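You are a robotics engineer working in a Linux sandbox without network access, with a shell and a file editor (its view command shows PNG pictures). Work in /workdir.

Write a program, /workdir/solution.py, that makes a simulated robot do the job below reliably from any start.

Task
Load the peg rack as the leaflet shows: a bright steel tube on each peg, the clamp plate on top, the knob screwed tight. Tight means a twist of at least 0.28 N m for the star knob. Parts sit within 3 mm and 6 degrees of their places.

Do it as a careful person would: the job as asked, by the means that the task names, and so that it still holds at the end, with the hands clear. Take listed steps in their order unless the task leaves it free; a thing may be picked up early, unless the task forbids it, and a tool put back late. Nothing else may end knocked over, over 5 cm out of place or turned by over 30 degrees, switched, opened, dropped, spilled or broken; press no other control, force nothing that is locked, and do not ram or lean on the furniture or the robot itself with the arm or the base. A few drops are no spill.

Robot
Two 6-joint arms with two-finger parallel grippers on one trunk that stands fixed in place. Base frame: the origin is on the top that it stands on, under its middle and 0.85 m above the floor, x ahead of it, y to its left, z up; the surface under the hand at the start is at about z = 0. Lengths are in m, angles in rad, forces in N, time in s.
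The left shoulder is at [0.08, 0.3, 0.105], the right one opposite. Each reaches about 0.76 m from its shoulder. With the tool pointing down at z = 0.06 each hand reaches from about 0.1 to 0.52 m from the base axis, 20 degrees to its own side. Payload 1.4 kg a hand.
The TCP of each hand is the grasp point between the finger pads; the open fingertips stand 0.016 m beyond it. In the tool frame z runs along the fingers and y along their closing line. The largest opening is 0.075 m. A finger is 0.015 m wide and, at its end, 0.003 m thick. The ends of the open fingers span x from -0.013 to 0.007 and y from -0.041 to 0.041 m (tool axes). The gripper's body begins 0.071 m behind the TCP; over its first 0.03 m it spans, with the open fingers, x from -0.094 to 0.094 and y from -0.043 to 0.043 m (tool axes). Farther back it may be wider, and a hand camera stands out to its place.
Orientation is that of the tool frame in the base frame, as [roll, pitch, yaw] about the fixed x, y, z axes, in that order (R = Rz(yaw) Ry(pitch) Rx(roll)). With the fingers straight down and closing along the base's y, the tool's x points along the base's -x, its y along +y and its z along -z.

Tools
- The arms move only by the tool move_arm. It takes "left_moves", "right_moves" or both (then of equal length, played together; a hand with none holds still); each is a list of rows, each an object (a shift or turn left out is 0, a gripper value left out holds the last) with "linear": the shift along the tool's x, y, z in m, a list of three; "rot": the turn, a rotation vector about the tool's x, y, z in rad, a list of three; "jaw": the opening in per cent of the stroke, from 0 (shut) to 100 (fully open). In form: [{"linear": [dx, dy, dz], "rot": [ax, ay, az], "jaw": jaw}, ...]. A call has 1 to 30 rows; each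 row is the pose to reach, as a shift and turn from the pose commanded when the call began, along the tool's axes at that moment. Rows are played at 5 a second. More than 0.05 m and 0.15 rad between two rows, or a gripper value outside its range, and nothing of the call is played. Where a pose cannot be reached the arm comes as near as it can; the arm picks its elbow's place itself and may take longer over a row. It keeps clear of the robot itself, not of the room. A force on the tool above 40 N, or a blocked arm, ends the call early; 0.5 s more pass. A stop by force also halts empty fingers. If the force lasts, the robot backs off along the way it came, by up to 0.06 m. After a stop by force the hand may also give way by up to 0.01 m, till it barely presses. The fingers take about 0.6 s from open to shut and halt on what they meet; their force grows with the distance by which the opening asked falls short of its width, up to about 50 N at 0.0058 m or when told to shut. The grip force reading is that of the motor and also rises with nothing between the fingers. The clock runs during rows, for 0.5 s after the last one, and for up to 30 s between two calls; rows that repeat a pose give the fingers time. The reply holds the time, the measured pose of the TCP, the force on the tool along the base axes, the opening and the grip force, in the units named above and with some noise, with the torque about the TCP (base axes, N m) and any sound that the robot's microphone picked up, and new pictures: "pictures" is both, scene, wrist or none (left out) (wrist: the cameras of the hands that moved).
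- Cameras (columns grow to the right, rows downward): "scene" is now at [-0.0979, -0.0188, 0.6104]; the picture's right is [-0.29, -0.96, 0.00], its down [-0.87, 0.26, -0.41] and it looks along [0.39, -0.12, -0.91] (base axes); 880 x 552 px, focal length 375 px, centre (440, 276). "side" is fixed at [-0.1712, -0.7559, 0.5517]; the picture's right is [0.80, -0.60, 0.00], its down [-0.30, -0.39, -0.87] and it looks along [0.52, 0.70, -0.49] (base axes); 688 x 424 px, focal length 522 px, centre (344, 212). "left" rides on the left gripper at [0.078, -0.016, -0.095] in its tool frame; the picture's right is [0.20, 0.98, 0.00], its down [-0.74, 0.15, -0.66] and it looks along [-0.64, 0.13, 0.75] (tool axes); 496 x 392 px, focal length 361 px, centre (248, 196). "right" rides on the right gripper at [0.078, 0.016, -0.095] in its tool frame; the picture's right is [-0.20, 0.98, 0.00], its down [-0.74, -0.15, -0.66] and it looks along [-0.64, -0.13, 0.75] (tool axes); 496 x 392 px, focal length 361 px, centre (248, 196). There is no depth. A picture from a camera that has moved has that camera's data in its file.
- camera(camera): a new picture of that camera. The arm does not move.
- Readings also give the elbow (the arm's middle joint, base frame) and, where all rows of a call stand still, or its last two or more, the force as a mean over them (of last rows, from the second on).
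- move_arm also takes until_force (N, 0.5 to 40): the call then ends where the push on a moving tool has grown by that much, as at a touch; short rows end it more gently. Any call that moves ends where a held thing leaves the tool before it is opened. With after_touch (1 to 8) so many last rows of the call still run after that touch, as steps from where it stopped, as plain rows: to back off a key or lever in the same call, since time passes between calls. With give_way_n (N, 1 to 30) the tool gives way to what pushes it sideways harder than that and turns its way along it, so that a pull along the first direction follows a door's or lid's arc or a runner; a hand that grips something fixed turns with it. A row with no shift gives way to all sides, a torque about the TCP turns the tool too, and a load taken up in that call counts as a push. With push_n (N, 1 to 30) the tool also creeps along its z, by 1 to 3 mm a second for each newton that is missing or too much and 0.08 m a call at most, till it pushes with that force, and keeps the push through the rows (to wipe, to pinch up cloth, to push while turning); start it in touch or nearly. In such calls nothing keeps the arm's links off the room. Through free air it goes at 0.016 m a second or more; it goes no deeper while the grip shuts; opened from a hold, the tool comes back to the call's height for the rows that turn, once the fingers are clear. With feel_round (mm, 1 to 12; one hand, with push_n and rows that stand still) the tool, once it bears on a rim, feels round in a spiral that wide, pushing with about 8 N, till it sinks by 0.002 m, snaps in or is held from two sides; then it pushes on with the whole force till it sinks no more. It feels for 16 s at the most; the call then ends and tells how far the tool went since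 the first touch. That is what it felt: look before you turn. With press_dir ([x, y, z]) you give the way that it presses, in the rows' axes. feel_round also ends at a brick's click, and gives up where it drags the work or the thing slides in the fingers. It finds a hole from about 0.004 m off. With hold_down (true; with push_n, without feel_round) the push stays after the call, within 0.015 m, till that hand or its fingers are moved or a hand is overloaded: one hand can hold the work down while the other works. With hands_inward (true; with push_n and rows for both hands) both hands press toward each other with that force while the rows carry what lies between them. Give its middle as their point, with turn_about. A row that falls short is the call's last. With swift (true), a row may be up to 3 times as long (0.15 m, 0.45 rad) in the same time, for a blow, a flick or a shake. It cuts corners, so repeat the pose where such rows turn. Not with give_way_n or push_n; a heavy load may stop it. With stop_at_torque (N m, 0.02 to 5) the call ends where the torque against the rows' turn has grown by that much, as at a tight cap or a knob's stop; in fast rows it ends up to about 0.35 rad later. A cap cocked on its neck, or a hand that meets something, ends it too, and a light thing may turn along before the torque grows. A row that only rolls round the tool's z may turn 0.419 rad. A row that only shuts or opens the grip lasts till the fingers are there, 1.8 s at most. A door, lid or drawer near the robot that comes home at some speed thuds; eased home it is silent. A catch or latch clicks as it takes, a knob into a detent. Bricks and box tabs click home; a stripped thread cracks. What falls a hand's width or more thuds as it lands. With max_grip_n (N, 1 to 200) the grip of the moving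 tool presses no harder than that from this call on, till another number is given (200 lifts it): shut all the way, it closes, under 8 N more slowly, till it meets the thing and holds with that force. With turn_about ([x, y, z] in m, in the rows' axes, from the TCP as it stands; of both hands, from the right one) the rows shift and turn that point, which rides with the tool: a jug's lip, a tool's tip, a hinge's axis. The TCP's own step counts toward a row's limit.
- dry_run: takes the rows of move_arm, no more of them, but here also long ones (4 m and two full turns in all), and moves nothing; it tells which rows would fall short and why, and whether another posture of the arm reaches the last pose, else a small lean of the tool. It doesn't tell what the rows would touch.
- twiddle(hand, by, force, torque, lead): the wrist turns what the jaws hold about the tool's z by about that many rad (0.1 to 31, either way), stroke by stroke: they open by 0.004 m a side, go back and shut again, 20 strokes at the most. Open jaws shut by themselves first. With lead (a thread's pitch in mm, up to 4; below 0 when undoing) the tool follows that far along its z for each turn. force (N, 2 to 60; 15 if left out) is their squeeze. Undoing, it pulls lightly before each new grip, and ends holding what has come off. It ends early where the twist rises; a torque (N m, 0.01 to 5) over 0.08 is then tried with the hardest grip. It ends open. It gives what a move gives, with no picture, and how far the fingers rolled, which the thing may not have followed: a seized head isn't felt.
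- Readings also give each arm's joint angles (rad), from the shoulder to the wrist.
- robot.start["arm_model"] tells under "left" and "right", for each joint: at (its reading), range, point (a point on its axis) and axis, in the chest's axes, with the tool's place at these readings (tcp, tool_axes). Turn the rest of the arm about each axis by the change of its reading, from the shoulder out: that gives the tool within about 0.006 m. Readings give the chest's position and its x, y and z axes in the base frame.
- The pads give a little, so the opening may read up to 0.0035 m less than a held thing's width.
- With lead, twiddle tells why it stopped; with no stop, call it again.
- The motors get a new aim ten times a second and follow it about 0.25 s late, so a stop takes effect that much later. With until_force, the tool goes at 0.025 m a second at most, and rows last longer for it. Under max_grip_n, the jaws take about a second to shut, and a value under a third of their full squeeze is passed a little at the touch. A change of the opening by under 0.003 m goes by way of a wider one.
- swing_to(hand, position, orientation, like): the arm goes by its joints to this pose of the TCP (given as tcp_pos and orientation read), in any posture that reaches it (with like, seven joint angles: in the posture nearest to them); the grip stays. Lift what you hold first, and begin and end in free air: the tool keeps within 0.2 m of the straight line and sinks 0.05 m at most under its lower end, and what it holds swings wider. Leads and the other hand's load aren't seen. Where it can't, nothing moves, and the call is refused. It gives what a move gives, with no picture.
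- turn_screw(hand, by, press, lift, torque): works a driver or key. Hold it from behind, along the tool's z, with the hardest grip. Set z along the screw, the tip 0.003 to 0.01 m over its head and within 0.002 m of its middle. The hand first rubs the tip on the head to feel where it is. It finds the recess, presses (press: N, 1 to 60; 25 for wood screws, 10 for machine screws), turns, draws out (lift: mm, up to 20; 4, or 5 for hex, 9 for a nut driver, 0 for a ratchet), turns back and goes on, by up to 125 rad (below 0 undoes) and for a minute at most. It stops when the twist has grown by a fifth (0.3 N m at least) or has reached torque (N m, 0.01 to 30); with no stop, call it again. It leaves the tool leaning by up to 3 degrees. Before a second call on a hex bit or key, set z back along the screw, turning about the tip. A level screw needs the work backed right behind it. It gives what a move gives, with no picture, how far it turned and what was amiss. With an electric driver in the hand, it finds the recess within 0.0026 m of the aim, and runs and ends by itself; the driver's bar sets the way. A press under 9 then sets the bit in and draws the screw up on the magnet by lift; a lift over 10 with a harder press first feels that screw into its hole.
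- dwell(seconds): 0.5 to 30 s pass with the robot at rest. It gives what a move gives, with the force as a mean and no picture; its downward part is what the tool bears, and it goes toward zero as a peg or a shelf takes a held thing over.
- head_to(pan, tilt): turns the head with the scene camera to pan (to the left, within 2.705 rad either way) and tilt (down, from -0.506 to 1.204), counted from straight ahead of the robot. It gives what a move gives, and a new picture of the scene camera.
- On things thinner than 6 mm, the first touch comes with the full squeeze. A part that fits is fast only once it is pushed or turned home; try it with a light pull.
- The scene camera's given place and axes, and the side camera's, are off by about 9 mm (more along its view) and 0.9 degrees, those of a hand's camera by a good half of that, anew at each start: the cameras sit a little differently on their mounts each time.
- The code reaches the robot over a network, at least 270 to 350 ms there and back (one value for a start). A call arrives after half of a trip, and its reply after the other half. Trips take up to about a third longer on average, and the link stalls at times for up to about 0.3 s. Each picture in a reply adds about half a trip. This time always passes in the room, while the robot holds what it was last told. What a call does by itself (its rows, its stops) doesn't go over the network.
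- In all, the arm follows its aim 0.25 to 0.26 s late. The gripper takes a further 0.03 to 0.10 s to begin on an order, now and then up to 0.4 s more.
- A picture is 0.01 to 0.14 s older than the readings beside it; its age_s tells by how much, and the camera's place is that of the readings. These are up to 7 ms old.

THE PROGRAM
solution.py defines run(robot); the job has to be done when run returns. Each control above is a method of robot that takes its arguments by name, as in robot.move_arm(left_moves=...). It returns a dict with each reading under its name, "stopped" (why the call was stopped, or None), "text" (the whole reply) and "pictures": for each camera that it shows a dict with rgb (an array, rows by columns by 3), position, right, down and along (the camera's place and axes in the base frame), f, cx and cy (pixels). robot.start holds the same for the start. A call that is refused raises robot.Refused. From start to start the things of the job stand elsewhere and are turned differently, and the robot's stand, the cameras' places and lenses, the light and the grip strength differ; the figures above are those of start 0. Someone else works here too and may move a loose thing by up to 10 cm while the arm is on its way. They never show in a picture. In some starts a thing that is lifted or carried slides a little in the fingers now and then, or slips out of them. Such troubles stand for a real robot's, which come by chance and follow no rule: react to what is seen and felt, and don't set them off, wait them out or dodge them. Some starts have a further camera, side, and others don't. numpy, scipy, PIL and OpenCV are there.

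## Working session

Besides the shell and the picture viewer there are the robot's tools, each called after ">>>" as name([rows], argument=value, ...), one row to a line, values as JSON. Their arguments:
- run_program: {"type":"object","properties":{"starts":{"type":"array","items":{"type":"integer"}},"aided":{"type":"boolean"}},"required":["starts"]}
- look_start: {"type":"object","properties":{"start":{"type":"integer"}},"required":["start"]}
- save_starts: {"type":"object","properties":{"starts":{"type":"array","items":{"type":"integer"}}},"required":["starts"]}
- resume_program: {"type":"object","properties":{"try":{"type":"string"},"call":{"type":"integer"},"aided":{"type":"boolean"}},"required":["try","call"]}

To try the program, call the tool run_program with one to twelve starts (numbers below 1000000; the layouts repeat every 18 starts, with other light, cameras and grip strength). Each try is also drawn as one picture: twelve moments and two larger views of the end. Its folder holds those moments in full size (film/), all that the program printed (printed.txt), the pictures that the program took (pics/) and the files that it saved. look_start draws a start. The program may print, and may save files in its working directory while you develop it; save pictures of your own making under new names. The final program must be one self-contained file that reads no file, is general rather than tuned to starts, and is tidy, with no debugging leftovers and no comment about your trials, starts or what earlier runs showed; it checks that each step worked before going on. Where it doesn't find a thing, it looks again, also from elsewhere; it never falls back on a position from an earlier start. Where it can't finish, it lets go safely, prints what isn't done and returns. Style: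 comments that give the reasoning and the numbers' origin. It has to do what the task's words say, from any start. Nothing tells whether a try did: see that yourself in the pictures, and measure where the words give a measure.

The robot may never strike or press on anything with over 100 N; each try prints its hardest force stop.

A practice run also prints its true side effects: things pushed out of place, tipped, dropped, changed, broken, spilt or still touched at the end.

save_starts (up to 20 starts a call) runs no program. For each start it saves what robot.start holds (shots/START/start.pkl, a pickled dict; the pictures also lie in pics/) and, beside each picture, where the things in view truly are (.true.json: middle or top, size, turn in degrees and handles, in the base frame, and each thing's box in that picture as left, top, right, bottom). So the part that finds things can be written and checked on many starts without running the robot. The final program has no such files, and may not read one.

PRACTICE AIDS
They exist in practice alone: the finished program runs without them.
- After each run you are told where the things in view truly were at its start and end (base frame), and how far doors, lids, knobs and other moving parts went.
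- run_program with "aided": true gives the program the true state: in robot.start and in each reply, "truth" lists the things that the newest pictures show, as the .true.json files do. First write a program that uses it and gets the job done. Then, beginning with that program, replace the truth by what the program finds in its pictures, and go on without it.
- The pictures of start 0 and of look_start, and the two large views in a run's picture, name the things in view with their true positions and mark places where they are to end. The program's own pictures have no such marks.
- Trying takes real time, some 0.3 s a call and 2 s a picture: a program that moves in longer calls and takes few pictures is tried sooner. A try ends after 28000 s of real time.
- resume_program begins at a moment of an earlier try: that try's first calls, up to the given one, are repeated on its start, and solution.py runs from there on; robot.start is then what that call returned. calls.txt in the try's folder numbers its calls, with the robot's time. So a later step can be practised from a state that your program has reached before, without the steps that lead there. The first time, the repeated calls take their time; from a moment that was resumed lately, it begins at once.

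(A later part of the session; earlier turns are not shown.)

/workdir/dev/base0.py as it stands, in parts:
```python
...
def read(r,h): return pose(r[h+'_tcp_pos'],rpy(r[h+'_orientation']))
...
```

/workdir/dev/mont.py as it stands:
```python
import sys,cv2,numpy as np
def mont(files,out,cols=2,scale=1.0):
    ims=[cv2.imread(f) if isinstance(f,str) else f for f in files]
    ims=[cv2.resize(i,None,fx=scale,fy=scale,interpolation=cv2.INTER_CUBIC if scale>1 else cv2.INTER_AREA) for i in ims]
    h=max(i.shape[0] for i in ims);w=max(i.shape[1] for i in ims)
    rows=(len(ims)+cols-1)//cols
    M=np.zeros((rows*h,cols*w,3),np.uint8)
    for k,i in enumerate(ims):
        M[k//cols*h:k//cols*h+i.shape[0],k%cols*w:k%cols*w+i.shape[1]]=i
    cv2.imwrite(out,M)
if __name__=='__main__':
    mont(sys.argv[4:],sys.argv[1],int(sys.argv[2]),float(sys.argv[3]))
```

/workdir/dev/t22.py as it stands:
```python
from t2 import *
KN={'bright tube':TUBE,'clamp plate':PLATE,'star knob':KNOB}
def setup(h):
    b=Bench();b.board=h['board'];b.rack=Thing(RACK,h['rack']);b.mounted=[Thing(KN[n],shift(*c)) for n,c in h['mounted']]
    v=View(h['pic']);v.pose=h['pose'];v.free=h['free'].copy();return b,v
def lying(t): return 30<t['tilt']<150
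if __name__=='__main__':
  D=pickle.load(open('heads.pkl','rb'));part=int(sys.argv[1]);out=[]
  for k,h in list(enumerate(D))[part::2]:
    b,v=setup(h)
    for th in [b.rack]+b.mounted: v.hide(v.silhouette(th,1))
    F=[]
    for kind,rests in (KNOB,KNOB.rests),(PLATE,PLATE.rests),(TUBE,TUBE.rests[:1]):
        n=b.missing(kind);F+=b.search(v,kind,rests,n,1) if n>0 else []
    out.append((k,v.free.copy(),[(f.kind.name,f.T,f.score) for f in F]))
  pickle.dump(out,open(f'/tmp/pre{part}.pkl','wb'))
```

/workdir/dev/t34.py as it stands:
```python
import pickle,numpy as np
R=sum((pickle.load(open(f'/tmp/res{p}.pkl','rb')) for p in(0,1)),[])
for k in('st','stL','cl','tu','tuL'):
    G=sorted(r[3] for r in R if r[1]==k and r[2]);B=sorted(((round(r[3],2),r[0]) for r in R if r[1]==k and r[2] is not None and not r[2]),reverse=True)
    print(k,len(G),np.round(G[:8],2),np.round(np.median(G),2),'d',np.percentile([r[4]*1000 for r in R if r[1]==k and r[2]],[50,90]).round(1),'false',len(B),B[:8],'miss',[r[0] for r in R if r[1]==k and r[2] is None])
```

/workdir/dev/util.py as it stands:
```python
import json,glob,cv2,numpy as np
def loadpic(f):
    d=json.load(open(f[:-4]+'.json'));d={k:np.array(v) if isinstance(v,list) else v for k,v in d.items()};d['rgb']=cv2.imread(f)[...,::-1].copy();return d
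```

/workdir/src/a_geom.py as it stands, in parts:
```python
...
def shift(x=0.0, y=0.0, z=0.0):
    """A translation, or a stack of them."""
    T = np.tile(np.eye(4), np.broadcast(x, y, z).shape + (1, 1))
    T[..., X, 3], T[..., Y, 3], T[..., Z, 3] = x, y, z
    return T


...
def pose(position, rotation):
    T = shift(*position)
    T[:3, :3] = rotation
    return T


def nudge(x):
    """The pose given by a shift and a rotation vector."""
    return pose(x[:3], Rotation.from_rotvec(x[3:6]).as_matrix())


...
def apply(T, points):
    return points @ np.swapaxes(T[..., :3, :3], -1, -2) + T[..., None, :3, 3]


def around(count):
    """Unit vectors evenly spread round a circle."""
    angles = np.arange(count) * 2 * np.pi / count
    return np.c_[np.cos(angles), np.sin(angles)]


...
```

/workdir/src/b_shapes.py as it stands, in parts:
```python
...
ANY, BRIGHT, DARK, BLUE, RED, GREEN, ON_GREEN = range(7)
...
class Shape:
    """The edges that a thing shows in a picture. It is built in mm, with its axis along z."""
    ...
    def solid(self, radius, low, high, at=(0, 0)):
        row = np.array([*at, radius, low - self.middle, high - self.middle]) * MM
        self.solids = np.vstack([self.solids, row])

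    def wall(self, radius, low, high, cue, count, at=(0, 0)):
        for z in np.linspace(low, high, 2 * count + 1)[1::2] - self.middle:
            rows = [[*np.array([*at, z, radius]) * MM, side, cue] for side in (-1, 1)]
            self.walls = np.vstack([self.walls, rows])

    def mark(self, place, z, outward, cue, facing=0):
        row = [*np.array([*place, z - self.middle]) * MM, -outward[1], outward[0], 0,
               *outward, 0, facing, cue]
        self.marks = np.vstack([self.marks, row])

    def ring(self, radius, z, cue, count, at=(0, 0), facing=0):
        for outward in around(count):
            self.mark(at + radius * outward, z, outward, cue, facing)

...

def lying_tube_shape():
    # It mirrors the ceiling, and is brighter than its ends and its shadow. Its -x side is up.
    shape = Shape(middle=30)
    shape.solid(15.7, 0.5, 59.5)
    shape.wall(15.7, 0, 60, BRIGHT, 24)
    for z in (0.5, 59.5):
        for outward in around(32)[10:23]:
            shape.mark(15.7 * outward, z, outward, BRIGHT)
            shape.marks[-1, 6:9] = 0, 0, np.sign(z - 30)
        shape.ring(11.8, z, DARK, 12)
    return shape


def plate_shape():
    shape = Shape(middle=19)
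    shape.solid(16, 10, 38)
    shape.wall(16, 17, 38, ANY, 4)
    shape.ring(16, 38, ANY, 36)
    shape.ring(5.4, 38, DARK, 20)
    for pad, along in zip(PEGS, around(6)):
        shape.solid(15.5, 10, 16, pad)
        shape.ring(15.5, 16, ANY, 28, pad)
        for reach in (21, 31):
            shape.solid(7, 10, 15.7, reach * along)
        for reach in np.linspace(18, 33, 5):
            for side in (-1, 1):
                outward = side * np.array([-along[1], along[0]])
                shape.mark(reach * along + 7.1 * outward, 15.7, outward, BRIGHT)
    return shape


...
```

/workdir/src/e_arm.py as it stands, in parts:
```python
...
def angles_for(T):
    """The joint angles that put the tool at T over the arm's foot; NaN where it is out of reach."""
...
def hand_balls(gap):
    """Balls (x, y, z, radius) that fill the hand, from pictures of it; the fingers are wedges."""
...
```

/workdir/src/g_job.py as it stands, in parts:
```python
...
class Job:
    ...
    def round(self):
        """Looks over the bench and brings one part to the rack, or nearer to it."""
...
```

```bash
cd /workdir; export OMP_NUM_THREADS=1 OPENBLAS_NUM_THREADS=1; python3 - <<'E'
p='/workdir/src/b_shapes.py';s=open(p).read()
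a=s.index('def lying_tube_shape');b=s.index('def plate_shape')
s=s[:a]+'''def lying_tube_shape():
    # From afar it is brighter than its shadow; from close by its edges are thin lines. -x is up.
    shape = Shape(middle=30)
    shape.solid(15.9, 0.3, 59.7)
    shape.wall(15.9, 0, 60, ANY, 12)
    shape.wall(15.9, 0, 60, BRIGHT, 12)
    for z in (0.3, 59.7):
        for outward in around(32)[7:26]:
            shape.mark(15.9 * outward, z, outward, ANY)
        for outward in around(16)[5:12]:
            shape.mark(15.9 * outward, z, outward, BRIGHT)
            shape.marks[-1, 6:9] = 0, 0, np.sign(z - 30)
        shape.ring(11.9, z, ANY, 16)
    return shape


'''+s[b:]
open(p,'w').write(s)
E
cd dev; (python3 t33.py 0 4 > /tmp/o0; python3 t34.py >/dev/null) & python3 t33.py 1 4 >/tmp/o1 & sleep 1; cd ..; dev/C 024_start25 14 200 | head -40; dev/C 024_start21 4 170 | tail -32
```

```text
 10 69 PLAN tube right [0.092 0.095 0.03 ] [-0. 0. 1.] -> True [0.174 0.048 0.052] [0. 0. 1.] (0.27, 0.25, 0.0, 0) [1.4 0.46 1.33 1.31 0.07 1.7 ] [1.16 0.35 1.46 1.29 0.07 1.63]
   48 186 sight right x [0.1 -0.3 -0. 1. 0.3 0.4 -0. -0. 0. 0.2 0. 0. ] n [205 59] [0.94 0.68]
   49 190 sight right x [-0.2 0.2 -0.1 -0.6 -0.8 -0.2 -0. -0. 0. 0.2 -0.4 0. ] n [196 57] [0.92 0.66]
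   51 196 over [-0.2 -0.7 1.8]
   52 198 down 0.012 0.0289 [-0.5 -1.3 0.8] [4.9, 0.5, 13.1]
   53 200 sight right x [0.4 -0.1 0.5 -0.3 0.1 0.2 -0. -0. 0. 0. 0.1 0. ] n [194 58] [0.91 0.67]
   55 206 sight right x [0.5 1.4 0.6 -2.8 -0.6 2.9 0. -0. -0. 0.2 -0.3 0. ] n [208 56] [0.94 0.64]
   56 210 over [0.5 0. -1.4]
   57 212 down 0.012 0.0128 [0.4 0.1 -15.2] [0.9, -0.4, 1.7]
   58 214 down -0.004 0.0068 [-1.3 -0. -21.3] [3.9, 1.7, 11.2]
   59 217 sight right x [-0.6 -1.5 -0.9 3.7 1. -2.6 0. 0.9 -4.1 -1.2 2.7 -0. ] n [199 40] [0.94 0.47]
   61 223 sight right x [-0. 0.5 -0.9 0.4 2.6 0.9 0.5 0.2 -0.7 -0.9 -3.1 -0. ] n [193 45] [0.93 0.52]
   65 233 over [-2.6 2.5 3.2]
   66 235 down 0.012 0.014 [-3.6 3.2 -14.1] [-2.6, 2.7, 2.3]
   67 237 down -0.004 0.0122 [-3.1 3.2 -16. ] [0.1, 4.4, 13.2]
   68 240 SETBACK the tube does not go on
156 628 PLAN tube left [0.102 0.158 0.017] [1. 0.2 0. ] -> False [0.217 0.183 0.028] [0.9 0.5 0. ] (5.1, 0.6, 0.39, 90) [-1.64 -0.48 2.36 1.16 0.01 1.24] [-0.91 -0.37 2.3 1.12 0.02 1.65]
  158 668 again True [(0.45, ([11.9, 0.4, -0.4]), ([0.98, 0.18, 0. ]))]
  158 668 replan (6.61, 2.12, 0.39, 90) [12. 3. 18. -6. -4. 21.]
  159 671 again True [(0.35, ([9.8, 1.6, 0.4]), ([0.98, 0.18, -0.01]))]
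  159 671 SETBACK the tube is not where it was seen
211 916 PLAN tube right [0.479 -0.137 0.015] [1. -0.1 0. ] -> False [0.097 -0.077 0.03 ] [0. 0. 1.] (21.94, 19.8, 0.18, 50) [0.54 0.19 1.98 0.33 0.44 0.44] [2.19 -0.19 2.53 0.85 0.96 -1.48]
  213 950 again True []
  213 950 SETBACK the tube is not where it was seen
  219 999 scan left 174 []
  223 1026 scan right 147 [(([0.151, 0.34 , 0.017]), 0.54)]
  223 1026 SETBACK no hand can bring the tube to the rack
226 1049 PLAN tube left [0.497 -0.069 0.016] [-0.6 0.8 0. ] -> False [0.337 0.103 0.03 ] [0. 0. 1.] (28.57, 26.55, 0.19, 50) [-0.66 0.53 1.49 0.35 0.16 0.11] [-0.15 0.38 1.91 1.01 0.86 -1.33]
  228 1090 again True []
  228 1090 SETBACK the tube is not where it was seen
  235 1109 SETBACK no hand can bring the tube to the rack
  236 1141 SETBACK no hand can bring the tube to the rack
237 1169 PLAN tube left [0.11 -0.001 0.015] [-0.2 1. 0. ] -> False [0.217 0.183 0.028] [0.5 0.9 0. ] (6.75, 1.62, 0.42, -90) [-1.54 0.31 1.63 1.12 -0.16 -0.22] [-0.44 -0.32 2.28 1.1 0.01 -1.55]
  239 1205 again True [(0.34, ([-1.8, 13.5, -0.1]), ([-0.01, 1. , -0. ]))]
  239 1205 SETBACK the tube is not where it was seen
 89 380 PLAN tube left [0.18 0.33 0.016] [-0.3 1. 0. ] -> False [0.262 0.111 0.042] [0. 0. 1.] (3.23, 1.48, 0.14, -50) [1.24 0.14 2.29 1.3 0.39 -0.6 ] [-0.55 -0.53 2.5 0.
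   94 430 again True [(0.63, ([0.1, 1.2, -0.3]), ([-0.24, 0.97, -0. ]))]
   94 430 replan (3.42, 1.67, 0.14, -50) [-1. 0. -0. -3. -8. 6.]
   97 437 grip 0.031 54.0
  102 459 REPLY move_arm stopped in row 1 (left hand): the held thing left the tool; the commanded pose is now the measured one []
  103 460 SETBACK the left arm was stopped: stopped in row 1 (left hand): the held thing left the tool; the commanded pose is now the measured one
185 807 PLAN tube left [0.111 0.188 0.016] [-1. 0.1 0. ] -> False [0.262 0.131 0.028] [1. 0. 0.] (5.96, 1.36, 0.39, -90) [-0.96 -0.28 2.29 1.27 -0.09 -0.99] [-0.57 0.15 1
  188 843 again True [(0.69, ([2.2, 0. , 0.1]), ([1. , -0.04, -0. ]))]
  188 843 replan (6.15, 1.55, 0.39, -90) [-3. -1. -0. -1. -0. -5.]
  191 850 grip 0.0317 54.0
  193 855 REPLY move_arm stopped in row 9 (left hand): the held thing left the tool; the commanded pose is now the measured one []
  194 856 SETBACK the left arm was stopped: stopped in row 9 (left hand): the held thing left the tool; the commanded pose is now the measured one
230 1016 PLAN tube right [0.142 0.051 0.03 ] [0. 0. 1.] -> True [0.305 -0.055 0.052] [0. 0. 1.] (0.67, 0.26, 0.35, -18) [1.33 0.17 1.72 0.95 0.12 0.29] [0.79 0.25 1.57 1.
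  231 1038 again True [(0.78, ([2.3, -8. , 0.5]), ([-0., -0., 1.]))]
  231 1038 replan (0.99, 0.58, 0.35, -18) [7. -18. 15. 25. -10. -12.]
  232 1041 SETBACK the right hand is held up
255 1126 PLAN clamp plate right [0.302 -0.204 0.032] [0. 0. 1.] -> True [0.262 -0.029 0.091] [0. 0. 1.] (0.96, 0.83, 0.08, 12) [0.69 -0.06 2.04 1.16 0.24 -1.67] [1.12 0.1
  257 1148 again True [(0.89, ([2.7, 0.7, -0.9]), ([-0.01, 0.01, 1. ]))]
  257 1148 replan (1.29, 1.16, 0.08, 12) [17. -3. 14. 20. 58. -4.]
  258 1151 SETBACK the right hand is held up
263 1166 PLAN clamp plate right [0.304 -0.203 0.031] [-0. 0. 1.] -> True [0.262 -0.029 0.091] [0. 0. 1.] (1.0, 0.75, 0.2, 12) [0.05 -0.05 2.04 1.14 -0.16 1.7 ] [0.68 0.21
  265 1186 again True [(0.87, ([-0.2, 0.9, -0.5]), ([-0. , 0.01, 1. ]))]
  265 1186 replan (1.17, 0.91, 0.2, 12) [-6. 12. 9. -32. -13. -2.]
  266 1189 SETBACK the right hand is held up
270 1202 PLAN clamp plate right [0.304 -0.202 0.03 ] [-0. 0. 1.] -> True [0.262 -0.029 0.091] [0. 0. 1.] (1.53, 1.03, 0.44, -12) [0.38 -0.02 1.94 1.06 -0.07 -0.59] [0.92 
  271 1218 again True [(0.87, ([1.2, -1. , 0.5]), ([-0.01, 0.01, 1. ]))]
  271 1218 replan (1.71, 1.21, 0.44, -12) [3. -15. 10. 27. -9. -4.]
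  272 1221 SETBACK the right hand is held up
276 1233 PLAN clamp plate right [0.305 -0.203 0.031] [-0. 0. 1.] -> True [0.262 -0.029 0.091] [0. 0. 1.] (1.94, 1.23, 0.65, 12) [0.16 0.32 1.63 1.36 -0.09 0.75] [0.68 0.2
  277 1250 again True [(0.85, ([-3.2, 0.4, 0.7]), ([0. , 0.02, 1. ]))]
  277 1250 replan (2.16, 1.46, 0.65, 12) [-11. -4. 9. 14. -32. 4.]
  278 1253 SETBACK the right hand is held up
```

```bash
cd /workdir/dev; cat > t39.py <<'E'
from t2 import *
# replay commanded pose vs readings: t39 run hand from to
run,hand,a,b=sys.argv[1],sys.argv[2],int(sys.argv[3]),int(sys.argv[4])
tr=pickle.load(open(f'/workdir/runs/{run}/trail.pkl','rb'));side=1 if hand=='left' else -1;foot=shift(.06,.3*side);C=None
def Tof(p,o): return pose(p,Rotation.from_euler('xyz',o).as_matrix())
for k,(n,kw,r) in enumerate(tr,1):
    mine=kw.get('hand')==hand or hand+'_moves' in kw
    if not mine: continue
    if n=='swing_to': C=Tof(kw['position'],kw['orientation'])
    elif C is not None: row=kw[hand+'_moves'][-1];C=C@nudge(np.r_[row['linear'],row['rot']])
    if C is None: continue
    M=Tof(r[hand+'_tcp_pos'],r[hand+'_orientation']);extra=[l for l in r['text'].split('\n') if not any(l.startswith(w) for w in('time','left_','right_','chest','head'))]
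    if a<=k<=b: print(k,n,len(kw.get(hand+'_moves',[])),'at',(M[:3,3]*1000).round(),'miss',((M-C)[:3,3]*1000).round(),'q-c',((angles_for(inv(foot)@M)-angles_for(inv(foot)@C))*1000).round(),'F',r[hand+'_ft_force'],' '.join(extra)[:int(sys.argv[5]) if len(sys.argv)>5 else 60])
E
python3 t39.py 024_start21 right 150 272 | sed 's/  */ /g' | tail -32
```

```text
173 move_arm 10 at [274. -80. 97.] miss [-2. 3. 4.] q-c [ 9. -8. -4. 5. -8. 2.] F [0.9, -0.8, 1.8] right joints allow a turn about the tool's z of: [0.175, -4.
174 move_arm 6 at [275. -83. 98.] miss [-3. 1. 3.] q-c [ 6. -8. -2. 11. -5. 7.] F [0.9, -1.0, 0.6] right joints allow a turn about the tool's z of: [0.175, -4.
175 move_arm 6 at [278. -82. 98.] miss [-2. 2. 2.] q-c [ 6. -4. -3. 7. -3. 6.] F [1.6, 0.0, 1.3] right joints allow a turn about the tool's z of: [0.175, -4.
176 move_arm 6 at [277. -84. 100.] miss [-2. 1. 3.] q-c [ 6. -10. -3. 10. 1. 7.] F [0.9, -0.3, 1.7] right joints allow a turn about the tool's z of: [0.175, -4.
177 move_arm 6 at [276. -83. 100.] miss [-4. 0. 4.] q-c [ 6. -17. 3. 8. -1. 5.] F [0.7, 0.1, 1.4] right joints allow a turn about the tool's z of: [0.175, -4.
178 move_arm 6 at [277. -82. 100.] miss [-3. 1. 3.] q-c [ 7. -13. 0. 8. 0. 6.] F [0.9, -1.3, 1.8] right joints allow a turn about the tool's z of: [0.175, -4.
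179 move_arm 6 at [278. -82. 84.] miss [-2. 1. 4.] q-c [ 8. -10. -5. 11. 1. 6.] F [0.9, -0.1, 2.5] right joints allow a turn about the tool's z of: [0.175, -4.
180 move_arm 5 at [277. -82. 72.] miss [-2. 1. 7.] q-c [ 7. -16. -13. 26. 1. 6.] F [1.5, -1.2, 4.7] right joints allow a turn about the tool's z of: [0.175, -4.
181 move_arm 3 at [278. -83. 72.] miss [-2. 0. 8.] q-c [ 6. -17. -13. 25. 2. 7.] F [0.4, -0.7, -0.3] right joints allow a turn about the tool's z of: [0.175, -4.
182 move_arm 7 at [278. -84. 108.] miss [ -5. 3. -11.] q-c [ 17. 13. 28. -22. 1. 23.] F [-1.3, -0.1, -3.6] right joints allow a turn about the tool's z of: [0.175, -4.
183 move_arm 30 at [ 314. -292. 598.] miss [ 7. -0. -14.] q-c [ 2. 1. 12. 41. 15. 32.] F [0.5, 2.1, -3.8] right joints allow a turn about the tool's z of: [1.745, -1.
184 move_arm 2 at [ 307. -300. 614.] miss [ 9. -0. -13.] q-c [ 7. 1. 21. 20. 16. 16.] F [0.5, 2.0, -3.6] right joints allow a turn about the tool's z of: [1.745, -1.
231 move_arm 29 at [141. 43. 107.] miss [-9. 7. 3.] q-c [ 11. 0. -11. -7. -28. 37.] F [-0.5, -7.9, -4.0] right joints allow a turn about the tool's z of: [1.745, -2.
232 move_arm 7 at [146. 41. 93.] miss [-9. 10. 12.] q-c [ 24. -7. -36. 15. -9. 38.] F [0.6, 0.6, 3.3] right joints allow a turn about the tool's z of: [1.745, -2.
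233 move_arm 4 at [146. 41. 93.] miss [-9. 10. 11.] q-c [ 24. -7. -33. 12. -10. 36.] F [-0.5, -0.6, 2.3] right joints allow a turn about the tool's z of: [1.745, -2.
234 move_arm 8 at [149. 35. 104.] miss [-11. 8. -8.] q-c [ 24. 32. -6. -10. -20. 37.] F [-1.3, -0.2, -4.0] right joints allow a turn about the tool's z of: [1.745, -2.
235 move_arm 25 at [ 322. -303. 602.] miss [ 8. -2. -18.] q-c [ 8. -6. 25. 42. 31. 26.] F [-0.6, 2.1, -5.0] right joints allow a turn about the tool's z of: [1.745, -1.
256 move_arm 30 at [ 303. -189. 98.] miss [-7. 13. -0.] q-c [ 27. -13. -1. -12. -47. 46.] F [0.3, -0.1, 2.7] right joints allow a turn about the tool's z of: [4.014, -0.
257 move_arm 3 at [ 300. -188. 95.] miss [-7. 13. -1.] q-c [ 31. -9. -4. -9. -46. 45.] F [0.7, 0.0, 2.4] right joints allow a turn about the tool's z of: [4.014, -0.
258 move_arm 7 at [ 305. -189. 78.] miss [-11. 13. -1.] q-c [ 40. -6. -8. 16. -48. 48.] F [-0.4, 1.4, 3.4] right joints allow a turn about the tool's z of: [4.014, -0.
259 move_arm 4 at [ 305. -190. 78.] miss [-11. 13. -1.] q-c [ 41. -4. -8. 17. -44. 49.] F [-0.4, 0.5, 2.3] right joints allow a turn about the tool's z of: [4.014, -0.
260 move_arm 8 at [ 310. -199. 101.] miss [-13. 10. -16.] q-c [ 35. 21. 25. -5. -48. 39.] F [-1.1, 0.4, -3.8] right joints allow a turn about the tool's z of: [4.014, -0.
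261 move_arm 30 at [ 321. -306. 596.] miss [ 7. -3. -17.] q-c [-17. -5. 20. 46. -5. 4.] F [-0.3, 0.5, -5.5] right joints allow a turn about the tool's z of: [1.745, -1.
262 move_arm 1 at [ 322. -305. 601.] miss [ 9. -2. -18.] q-c [-6. -5. 27. 39. 1. 2.] F [-0.3, 1.2, -5.6] right joints allow a turn about the tool's z of: [1.745, -1.
264 move_arm 30 at [ 307. -208. 86.] miss [-3. 9. 2.] q-c [ 21. -26. 26. -21. -26. 16.] F [0.6, -1.2, 1.9] right joints allow a turn about the tool's z of: [0.175, -4.
265 move_arm 2 at [ 307. -208. 85.] miss [-4. 9. 0.] q-c [ 22. -20. 25. -17. -25. 18.] F [-0.3, -1.3, 1.8] right joints allow a turn about the tool's z of: [0.175, -4.
266 move_arm 7 at [ 308. -203. 69.] miss [-9. 9. 2.] q-c [ 20. -23. 23. 8. -31. 13.] F [0.9, -2.0, 3.0] right joints allow a turn about the tool's z of: [0.175, -4.
267 move_arm 4 at [ 308. -203. 68.] miss [-9. 9. 1.] q-c [ 21. -21. 23. 6. -30. 19.] F [-1.0, -0.8, 2.6] right joints allow a turn about the tool's z of: [0.175, -4.
268 move_arm 8 at [ 311. -206. 93.] miss [-13. 12. -13.] q-c [ 30. 5. 54. -15. -32. 30.] F [-0.6, 0.8, -3.9] right joints allow a turn about the tool's z of: [0.175, -4.
269 move_arm 30 at [ 321. -299. 602.] miss [ 7. 1. -18.] q-c [ 6. -4. 16. 55. 8. 31.] F [-0.6, -3.2, -5.8] right joints allow a turn about the tool's z of: [1.745, -1.
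271 move_arm 26 at [ 304. -203. 90.] miss [-3. 13. 1.] q-c [ 40. -14. 10. -25. -6. 49.] F [-0.2, 1.4, 3.1] right joints allow a turn about the tool's z of: [2.793, -1.
272 move_arm 7 at [ 306. -202. 73.] miss [-8. 9. 0.] q-c [ 22. -14. 12. 3. -31. 20.] F [0.2, -1.4, 2.8] right joints allow a turn about the tool's z of: [2.793, -1.
```

```bash
cd /workdir; dev/L 024_start25 0 150 | sed 's/ -\?0\. -\?0\. -\?0\. / /' | sed -n 4,46p; cat dev/t15.py | head -20
```

```text
 10 69 sight right x [-0.1 -2.2 1.9 -5.1 6.1 6.6] n [351] [0.97]
 10 69 PLAN tube right [0.092 0.095 0.03 ] [-0. 0. 1.] -> True [0.174 0.048 0.052] [0. 0. 1.] (0.27, 0.25, 0.0, 0) [1.4 0.46 1.33 1.31 0.07 1.7 
 12 86 again True [(0.82, array([0.8, 0.2, 1.4]), array([0. , 0.01, 1. ]))]
 12 86 again False [(0.88, array([ 0.2, -0.1, 1.4]), array([0.98, 0.2 , 0. ]))]
 12 86 replan (0.36, 0.34, 0.0, 0) [-1. 1. 15. 8. 4. 8.]
 13 90 again True [(0.75, array([ 1.1, -0.3, -0.5]), array([0. , 0.01, 1. ]))]
 13 90 again False [(0.86, array([ 0.9, -0.5, -0.3]), array([ 0.98, 0.19, -0. ]))]
 13 90 replan (0.53, 0.52, 0.0, 0) [-1. 1. -1. 5. 4. 1.]
 17 99 grip 0.0312 50.8
 19 104 sight right x [ -0.3 -1.4 -0.3 2.1 7. -0.3 3.5 0.7 -5. 6.2 -62.5 -0. ] n [206 62] [0.92 0.69]
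 21 112 sight right x [-1.5 0.6 0.3 -1.6 0.4 -1.8 0.2 -0. -0.2 2.4 -0.3 0. ] n [206 61] [0.92 0.69]
 25 122 over [ 0.7 -0.6 1.2]
 26 124 down 0.012 0.0284 [-0.1 -1.3 0.4] [4.7, 0.8, 14.1]
 27 125 sight right x [ 0.2 0.5 0.8 -1.9 -0.9 2.2 0.1 0.1 -0.1 1.2 0.1 0. ] n [221 54] [0.94 0.61]
 29 132 sight right x [ 0.2 0.5 0.4 -1. 1.4 0.7 0. 0.1 -0.1 2. -0.2 0. ] n [207 58] [0.95 0.66]
 30 136 over [-0.5 0.3 -0.6]
 31 138 down 0.012 0.0138 [ -1.6 0.5 -14.3] [0.1, -0.3, 1.3]
 32 140 down -0.004 0.0066 [ -2.9 0.9 -21.5] [3.0, 3.5, 9.3]
 33 142 sight right x [ -0.6 -1.6 -0.7 3.8 1.2 -3. -0.2 0. -0.3 -0.8 -32.8 0. ] n [203 60] [0.92 0.68]
 34 146 sight right x [-0.1 0.5 -0.5 -0.8 1.1 0.7 0.3 -0.2 0. ] n [201 57] [0.92 0.65]
 35 149 over [-0.2 -0.2 -0.5]
 36 151 down 0.012 0.015 [ -1.8 1.1 -13.1] [0.8, -0.2, 1.7]
 37 153 down -0.004 0.0077 [ -2.2 1.8 -20.4] [3.0, 3.2, 8.8]
 38 156 sight right x [ 0.1 -1. 0.5 0.9 0.1 -1.7 -0. -0. -0.1 -0.3 -7.1 0. ] n [194 62] [0.91 0.71]
 39 160 sight right x [-0. 0.9 -0.3 -1.3 1.6 0.7 -0.1 -0. 0.1 0.4 -0.3 0. ] n [207 56] [0.93 0.64]
 40 164 over [0.2 0.2 0.9]
 41 166 down 0.012 0.0151 [ -1.8 1.4 -13. ] [-0.3, 1.5, 1.1]
 42 168 down -0.004 0.0075 [ -2.7 1.7 -20.7] [2.2, 3.7, 9.9]
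 43 171 sight right x [ 0.8 0.8 1. -1.9 -2. 2.7 -0. 0. -0.2 -0.1 -9.4 0. ] n [193 61] [0.9 0.7]
 44 175 sight right x [-0.8 -0.8 -0.9 1.8 0.3 -2.6 0.5 -0.2 0. ] n [203 58] [0.94 0.67]
 45 179 over [ 0.4 -0.1 1.4]
 46 181 down 0.012 0.0148 [ -1.1 -0.3 -13.3] [-1.9, 1.0, 1.7]
 47 183 down -0.004 0.0072 [ -2. -0.3 -20.9] [1.3, 4.1, 10.8]
 48 186 sight right x [ 0.1 -0.3 -0. 1. 0.3 0.4 0.2 0. 0. ] n [205 59] [0.94 0.68]
 49 190 sight right x [-0.2 0.2 -0.1 -0.6 -0.8 -0.2 0.2 -0.4 0. ] n [196 57] [0.92 0.66]
 51 196 over [-0.2 -0.7 1.8]
 52 198 down 0.012 0.0289 [-0.5 -1.3 0.8] [4.9, 0.5, 13.1]
 53 200 sight right x [ 0.4 -0.1 0.5 -0.3 0.1 0.2 0. 0.1 0. ] n [194 58] [0.91 0.67]
 55 206 sight right x [ 0.5 1.4 0.6 -2.8 -0.6 2.9 0.2 -0.3 0. ] n [208 56] [0.94 0.64]
 56 210 over [ 0.5 0. -1.4]
 57 212 down 0.012 0.0128 [ 0.4 0.1 -15.2] [0.9, -0.4, 1.7]
 58 214 down -0.004 0.0068 [ -1.3 -0. -21.3] [3.9, 1.7, 11.2]
 59 217 sight right x [-0.6 -1.5 -0.9 3.7 1. -2.6 0. 0.9 -4.1 -1.2 2.7 -0. ] n [199 40] [0.94 0.47]
# est-true of held part for sights: t15.py run from to
import sys,pickle,glob,numpy as np
sys.path.insert(0,'/workdir')
from solution import *
np.set_printoptions(precision=1,suppress=True)
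RK=[(.275,-.03),(.275,-.13),(.225,-.13),(.275,-.03),(.275,-.08),(.275,-.03),(.275,.17),(.225,.02),(.275,-.03),(.275,-.43),(.275,-.43),(.275,-.03),(.275,-.13),(.275,-.13),(.225,.07),(.275,-.08),(.275,-.03),(.275,-.03)]
d=sys.argv[1]; a,b=int(sys.argv[2]),int(sys.argv[3]); rk=np.r_[RK[int(d.split('start')[1])%18],.012]
for s in pickle.load(open(f'/workdir/runs/{d}/shots.pkl','rb')):
    if s['name']=='sight' and a<=s['call']<=b and s['extra'][4]:
        P=s['poses']; things=s['extra'][3]; rack=things[0][1]
        yaw=np.arctan2(rack[1,0],rack[0,0]); fix=shift(*rk)@turn(Z,np.round(yaw/(np.pi/2))*np.pi/2)
        camT=fix@inv(P[0]); est=camT@P[-1]
        t=min((t for t in s['truth'] if t['name'].endswith(s['extra'][4])),key=lambda t:norm(t['centre']-est[:3,3]))
        print(s['call'],'est-true',(est[:3,3]-t['centre'])*1000,'true',(t['centre']-rk)*1000,'tilt',t['tilt'],'est tilt',round(np.degrees(np.arccos(min(1,abs(est[2,2])))),1),'view',camT[:3,2]*10)
```

```bash
cd /workdir; dev/C 024_start20 3 150 | head -44; echo; dev/C 024_start18 2 150;  dev/C 024_start22 2 150; cat /tmp/o0
```

```text
 48 228 PLAN tube right [0.27 0.023 0.042] [-0. -0. 1.] -> True [0.276 -0.104 0.052] [0. 0. 1.] (0.3, 0.25, 0.0, 0) [0.89 0.38 1.4 1.35 -0.01 1.72] [0
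   50 260 again True []
   50 260 SETBACK the tube is not where it was seen
 74 408 PLAN tube left [0.333 0.162 0.03 ] [-0. 0. 1.] -> True [0.276 -0.104 0.052] [0. 0. 1.] (0.4, 0.26, 0.06, -18) [-0.58 0.02 1.87 1.12 -0.3 -1.26
   79 424 grip 0.0313 56.7
   81 431 sight left x [0.1 -0.7 -0.1 1.5 0.8 -0.2 0.3 0. -1.2 -2.9 -17.6 0. ] n [18 4 0 0 74] [0.67 0.8 0. 0. 0.8 ]
   81 431 sight left x [0.5 -0.2 -1. 1.8 2.2 -5.7 0.3 0. -1.2 -2.9 -17.6 0. ] n [24 5 0 0 74] [0.86 1. 0. 0. 0.8 ]
   81 431 SETBACK the left camera does not make out both rack and tube
 87 458 PLAN tube left [0.33 0.159 0.03 ] [-0. 0. 1.] -> True [0.189 -0.154 0.052] [0. 0. 1.] (0.52, 0.27, 0.17, 18) [-0.89 -0.07 2.07 1.06 -0.31 1.74
  143 657 sight left x [0.1 -0.3 -0.2 -0.2 0.2 -0.2 -0.3 0. -0. 0. -9.4 0. ] n [53 64 73 73 47] [0.78 0.79 0.71 0.6 0.82]
  145 663 over [-0.2 0.6 -0.9]
  146 665 down 0.012 0.0247 [-0.8 0.4 -3.3] [-3.2, -3.6, 6.8]
  147 667 SETBACK the tube does not go on
155 700 PLAN tube right [0.283 0.145 0.041] [0. -0. 1.] -> True [0.276 -0.104 0.052] [0. 0. 1.] (0.53, 0.29, 0.16, -18) [1.1 0.75 0.82 1.26 -0.11 -0.3
  156 737 again True [(0.3, ([-9.1, 31.7, -12.9]), ([0.65, 0.76, -0. ]))]
  156 737 SETBACK the tube is not where it was seen
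179 848 PLAN tube right [0.524 -0.05 0.017] [-1. 0.2 -0. ] -> False [0.232 0.011 0.042] [0. 0. 1.] (16.08, 14.0, 0.3, 50) [0.63 0.42 1.68 0.43 0.39 0.
  180 885 again True [(0.37, ([-13.5, 15.2, -1.9]), ([-0.91, 0.42, 0. ]))]
  180 885 SETBACK the tube is not where it was seen
200 975 PLAN tube left [0.232 0.091 0.028] [0.5 0.9 0. ] -> False [0.232 0.011 0.042] [0. 0. 1.] (3.13, 1.19, 0.17, -50) [-0.19 0.15 2.18 1.06 0.65 -1
  202 1018 replan (2.99, 1.05, 0.17, -50) [-1. 0. 13. 11. 5. -2.]
  204 1023 again True [(0.82, ([-1.3, -1.6, 0.1]), ([0.5 , 0.87, 0. ]))]
  204 1023 replan (3.2, 1.27, 0.17, -50) [1. -1. 1. -1. 3. -0.]
  206 1028 SETBACK the fingers are held up on their way round the tube
212 1048 PLAN tube left [0.231 0.095 0.029] [0.5 0.9 0. ] -> False [0.232 0.011 0.042] [0. 0. 1.] (4.89, 2.93, 0.19, -50) [-0.18 0.15 2.18 1.08 0.64 -
  215 1094 replan (4.66, 2.7, 0.19, -50) [0. -19. 16. 4. 4. 7.]
  217 1099 again True [(0.83, ([-1.1, -1.3, 0.4]), ([0.51, 0.86, 0. ]))]
  217 1099 replan (4.7, 2.74, 0.19, -50) [2. 0. 0. -2. 7. 1.]
  219 1104 SETBACK the fingers are held up on their way round the tube
225 1125 PLAN tube left [0.245 0.087 0.03 ] [0.5 0.9 0. ] -> False [0.232 0.011 0.042] [0. 0. 1.] (5.62, 3.64, 0.21, -50) [-0.23 0.32 1.98 1.23 0.6 -1
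  229 1172 replan (6.06, 4.07, 0.21, -50) [-1. -5. -3. -108. 9. -137.]
  231 1178 again True [(0.82, ([-0.4, -1.2, 0.1]), ([0.55, 0.84, -0. ]))]
  231 1178 replan (5.48, 3.5, 0.21, -50) [1. 1. 1. -2. -3. -1.]
  235 1187 SETBACK the fingers are held up on their way round the tube

 35 188 PLAN tube left [0.347 0.139 0.042] [-0. 0. 1.] -> True [0.274 0.024 0.052] [0. 0. 1.] (0.27, 0.25, 0.0, 0) [-0.38 0.2 1.64 1.3 0.01 -1.77] [-0
   37 204 again True [(0.33, ([17.8, 5.3, -26.3]), ([-0.02, 1. , -0. ]))]
   37 204 SETBACK the tube is not where it was seen
102 474 PLAN tube left [0.321 0.188 0.027] [0.8 0.5 0. ] -> False [0.274 0.114 0.042] [0. 0. 1.] (2.99, 1.19, 0.15, -50) [-1.11 0.02 2.3 0.9 -0.69 1.4
  104 513 again True [(0.82, ([1. , -1.4, 15.4]), ([-0. , -0.01, 1. ]))]
  104 513 SETBACK the tube does not rest as it seemed to
128 615 PLAN tube left [0.401 0.299 0.016] [1. 0.1 0. ] -> False [0.274 0.134 0.028] [1. 0. 0.] (5.45, 0.72, 0.58, -90) [0. 0.48 1.46 1.22 -0. -0.14] 
  139 677 again True [(0.57, ([9.4, 0.9, 0.7]), ([0.99, 0.14, 0. ]))]
  139 677 replan (5.7, 0.97, 0.58, -90) [-8. 1. 0. -0. -1. -1.]
  142 684 SETBACK the tube does not stay where it is
215 923 PLAN star knob right [0.237 0.057 0.028] [0. 0. 1.] -> True [0.277 -0.083 0.135] [0. 0. 1.] (0.66, 0.55, 0.07, -5) [1.12 0.58 1.2 1.27 -0.04 -
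  396 1301 twist 0.53 tcp [275. -83.9 134.1] q5 1.662 c-q [1. -20. 14. 16. -13. 60.] F [7.8, 3.7, 2.7] M [-0.28, 0.45, 0.59] gap 0.0403 None
  397 1303 REPLY move_arm None ["right hand out of reach, approached as far as the arm can: row 1 (row 1: the arm can't take that pose from this posture
  398 1304 SETBACK the right arm was stopped: it does not follow its rows
  413 1354 twist 0.57 tcp [276.1 -81.5 134.4] q5 -1.939 c-q [7. 11. -19. -11. -9. 67.] F [-2.3, -6.9, 0.4] M [0.41, 0.0, 0.64] gap 0.0408 None
  414 1356 REPLY move_arm None ["right hand out of reach, approached as far as the arm can: row 1 (row 1: the arm can't take that pose from this posture
  415 1357 SETBACK the right arm was stopped: it does not follow its rows
```

```bash
cd /workdir; grep -E "^(206|219|235) .* at " runs/024_start20/log.txt; dev/L 024_start20 0 200 | awk '$1>=92 && $1<=147' | grep -E "over|down" | tr '\n' ';' | sed 's/ [0-9]* [0-9]* down/ down/g' | cut -c1-1500; echo; python3 dev/t15.py 024_start20 90 147 2>&1 | sed -n '1~3p' | cut -c1-140; cd dev; python3 t39.py 024_start22 right 395 397 400;  cat /tmp/o0
```

```text
206  1028 at 0.056999999999999995 [ 10.5 -15.3 -10.9  69.6  39.   75.9]
219  1104 at 0.056999999999999995 [  9.3 -17.  -10.5  75.7  22.6  84.7]
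235  1187 at 0.049 [  9.  -17.4 -19.4  98.5   4.6  91.3]
101 536 over [-0.4 0.4 -1. ];102 538 down 0.012 0.0233 [ 0.8 -0.8 -4.7] [-1.1, -6.9, 6.4];107 554 over [-0.2 -0.2 -0.3];108 556 down 0.012 0.0224 [ 0.6 0.5 -5.6] [-1.5, -6.3, 5.1];113 573 over [-0.4 0.2 1.6];114 575 down 0.012 0.024 [ 1.2 -0.3 -4. ] [-1.9, -2.0, 4.7];121 595 over [ 0.3 0.2 -2.7];122 597 down 0.012 0.023 [ 1.8 0.3 -5. ] [-0.7, -6.9, 7.7];128 614 over [-0.4 -0.2 2. ];129 616 down 0.012 0.0253 [ 1.4 -0.7 -2.7] [-0.8, -2.0, 5.4];135 634 over [-0.3 -0. -0.1];136 636 down 0.012 0.0253 [-1. -0.3 -2.7] [-2.4, -3.9, 7.2];140 648 over [-0.6 0.1 1.8];141 650 down 0.012 0.025 [ 3.2 -2.1 -3. ] [-3.4, -5.5, 7.3];145 663 over [-0.2 0.6 -0.9];146 665 down 0.012 0.0247 [-0.8 0.4 -3.3] [-3.2, -3.6, 6.8];

95 est-true [ 0.4 -0.5 -0.8] true [-49. -23. 103.] tilt 1 est tilt 1.4 view [-4.1 -0.4 -9.1]
105 est-true [-3.8  0.7 -1.9] true [-44. -25.  70.] tilt 1 est tilt 8.3 view [-3.6 -0.7 -9.3]
115 est-true [-4.9  1.  -2. ] true [-35. -23.  81.] tilt 13 est tilt 1.4 view [-1.2 -1.  -9.9]
125 est-true [-2.8  0.4  0.1] true [-41. -26.  69.] tilt 8 est tilt 0.5 view [-1.6 -1.1 -9.8]
137 est-true [-3.2  0.9  0.1] true [-46. -25.  78.] tilt 8 est tilt 0.3 view [-1.5 -1.1 -9.8]
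143 est-true [-2.9  1.3  1.3] true [-42. -27.  69.] tilt 6 est tilt 1.3 view [-1.4 -1.2 -9.8]
395 move_arm 4 at [272. -81. 137.] miss [ 2.  6. -2.] q-c [  8.  20. -13. -14.  -4. -33.] F [6.1, 5.7, 3.3] right joints allow a turn about the tool's z of: [0.349, -3.84]
396 move_arm 3 at [270. -79. 138.] miss [ 6.  2. -3.] q-c [ -1.  21. -15. -15.  14. -60.] F [7.8, 3.7, 2.7] right joints allow a turn about the tool's z of: [0.175, -4.014]
397 move_arm 3 at [271. -79. 137.] miss [ 6.  2. -3.] q-c [ -3.  21. -13. -19.  15. -54.] F [2.0, 1.2, 1.0] right hand out of reach, approached as far as the arm can: row 1 (row 1: the arm can't take that pose from this posture; short by 0.0 m and 0.052 rad) right joints allow a turn about the tool's z of: [0.349, -3.84]
```

```bash
cd /workdir; rm -f v/m.png; python3 dev/mont.py v/m.png 3 0.62 runs/024_start20/d081_sight.jpg runs/024_start20/d143_sight.jpg runs/024_start20/d204_again.jpg runs/024_start34/d034_again.jpg runs/024_start32/d123_again.jpg runs/024_start18/d037_again.jpg
```

```text
(no output)
```

View /workdir/v/m.png

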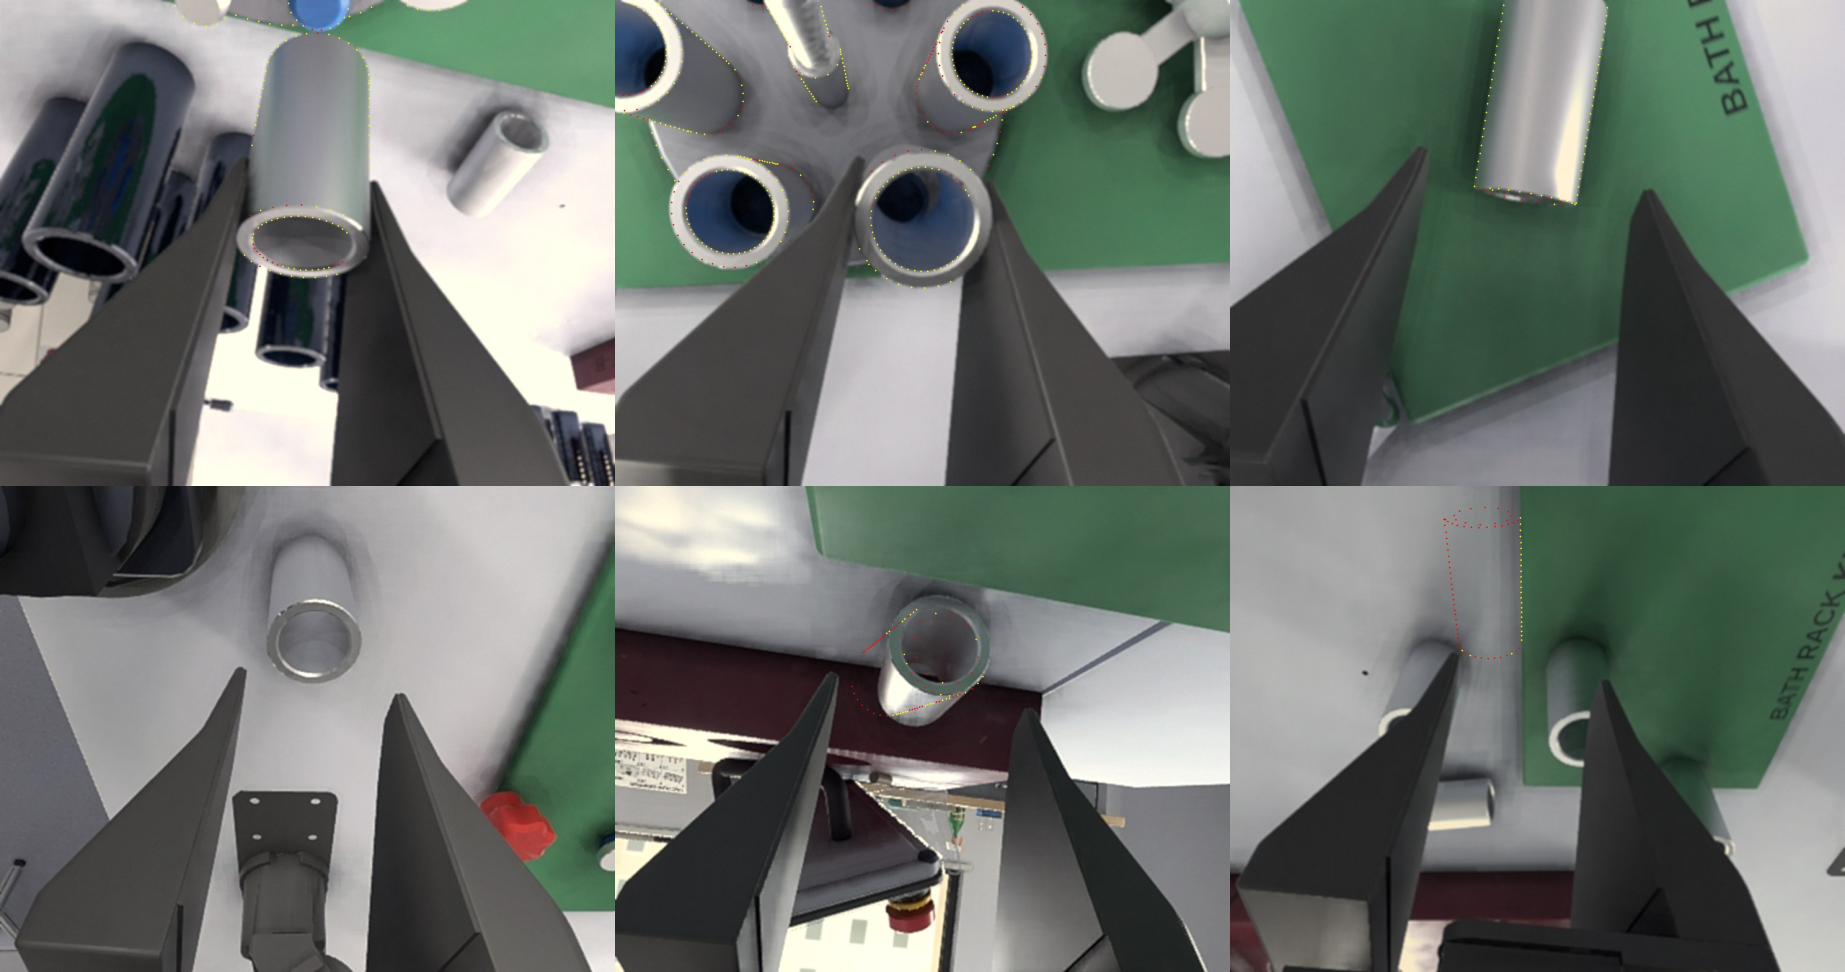

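```bash
cd /workdir/dev; python3 t39.py 024_start20 left 204 207 0; python3 - <<'E'
from t2 import *
tr=pickle.load(open('/workdir/runs/024_start20/trail.pkl','rb'))
S=pickle.load(open('/workdir/runs/024_start20/shots.pkl','rb'))
s=[x for x in S if x['name']=='survey' and x['call']==200][0]
print([(t['name'][:8],t['centre'],t['tilt']) for t in s['truth'] if t['name']!='peg rack' and abs(t['centre'][0]-.25)<.2 and abs(t['centre'][1]-.1)<.2])
r=tr[205][2];T=pose(r['left_tcp_pos'],Rotation.from_euler('xyz',r['left_orientation']).as_matrix());print(T)
B=hand_balls(.057);M=apply(T,B[:,:3]);o=np.argsort(M[:,2]-B[:,3])[:8];print(np.c_[B[o]*1000,M[o],M[o,2]-B[o,3]])
E
cat /tmp/o0; python3 t34.py | sed 's/np.float64//g' | grep tu
```

```text
204 move_arm 6 at [242. 125.  57.] miss [2. 3. 4.] q-c [  5. -18. -14.  18. -21.  13.] F [0.5, 1.9, 2.2] 
205 move_arm 6 at [241. 124.  56.] miss [2. 4. 3.] q-c [  8. -19.  -9.  12. -23.  13.] F [0.4, 1.5, 3.5] 
206 move_arm 7 at [244.  95.  48.] miss [16. -6. 18.] q-c [ 12. -34. -41.  -9.  35.  45.] F [3.0, 3.0, 11.0] 
207 move_arm 4 at [243.  95.  48.] miss [16. -6. 18.] q-c [ 11. -34. -38. -11.  39.  45.] F [1.6, 2.2, 12.1] 
[('bright t', [0.227, 0.094, 0.028], 90), ('bright t', [0.34, 0.175, 0.016], 90), ('bright t', [0.225, -0.08, 0.052], 0)]
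[[-0.448 -0.855 -0.262  0.244]
 [-0.603  0.505 -0.617  0.095]
 [ 0.66  -0.119 -0.742  0.048]
 [ 0.     0.     0.     1.   ]]
[[-78.     42.5   -60.     14.      0.258   0.201   0.036   0.022]
 [ -6.     30.     14.5     1.5     0.217   0.105   0.03    0.028]
 [-52.     38.5   -40.     10.      0.245   0.171   0.039   0.029]
 [-13.     31.      5.      2.5     0.222   0.116   0.032   0.03 ]
 [-19.     31.5    -3.      3.      0.226   0.125   0.034   0.031]
 [-26.     32.5   -12.      4.      0.231   0.135   0.036   0.032]
 [-78.    -42.5   -60.     14.      0.331   0.158   0.046   0.032]
 [-36.     35.    -25.      6.5     0.237   0.15    0.039   0.032]]
tu 202 [0.53 0.53 0.56 0.56 0.57 0.57 0.59 0.59] 0.71 d [1.9 4. ] false 1 [((0.55), '024_20/179')] miss []
tuL 77 [0.56 0.61 0.62 0.64 0.66 0.75 0.75 0.76] 1.14 d [2.3 3.8] false 65 [((0.49), '20'), ((0.49), '024_32/119'), ((0.49), '024_21/68'), ((0.47), '39'), ((0.47), '024_27/107'), ((0.46), '21'), ((0.45), '57'), ((0.44), '3')] miss []
```

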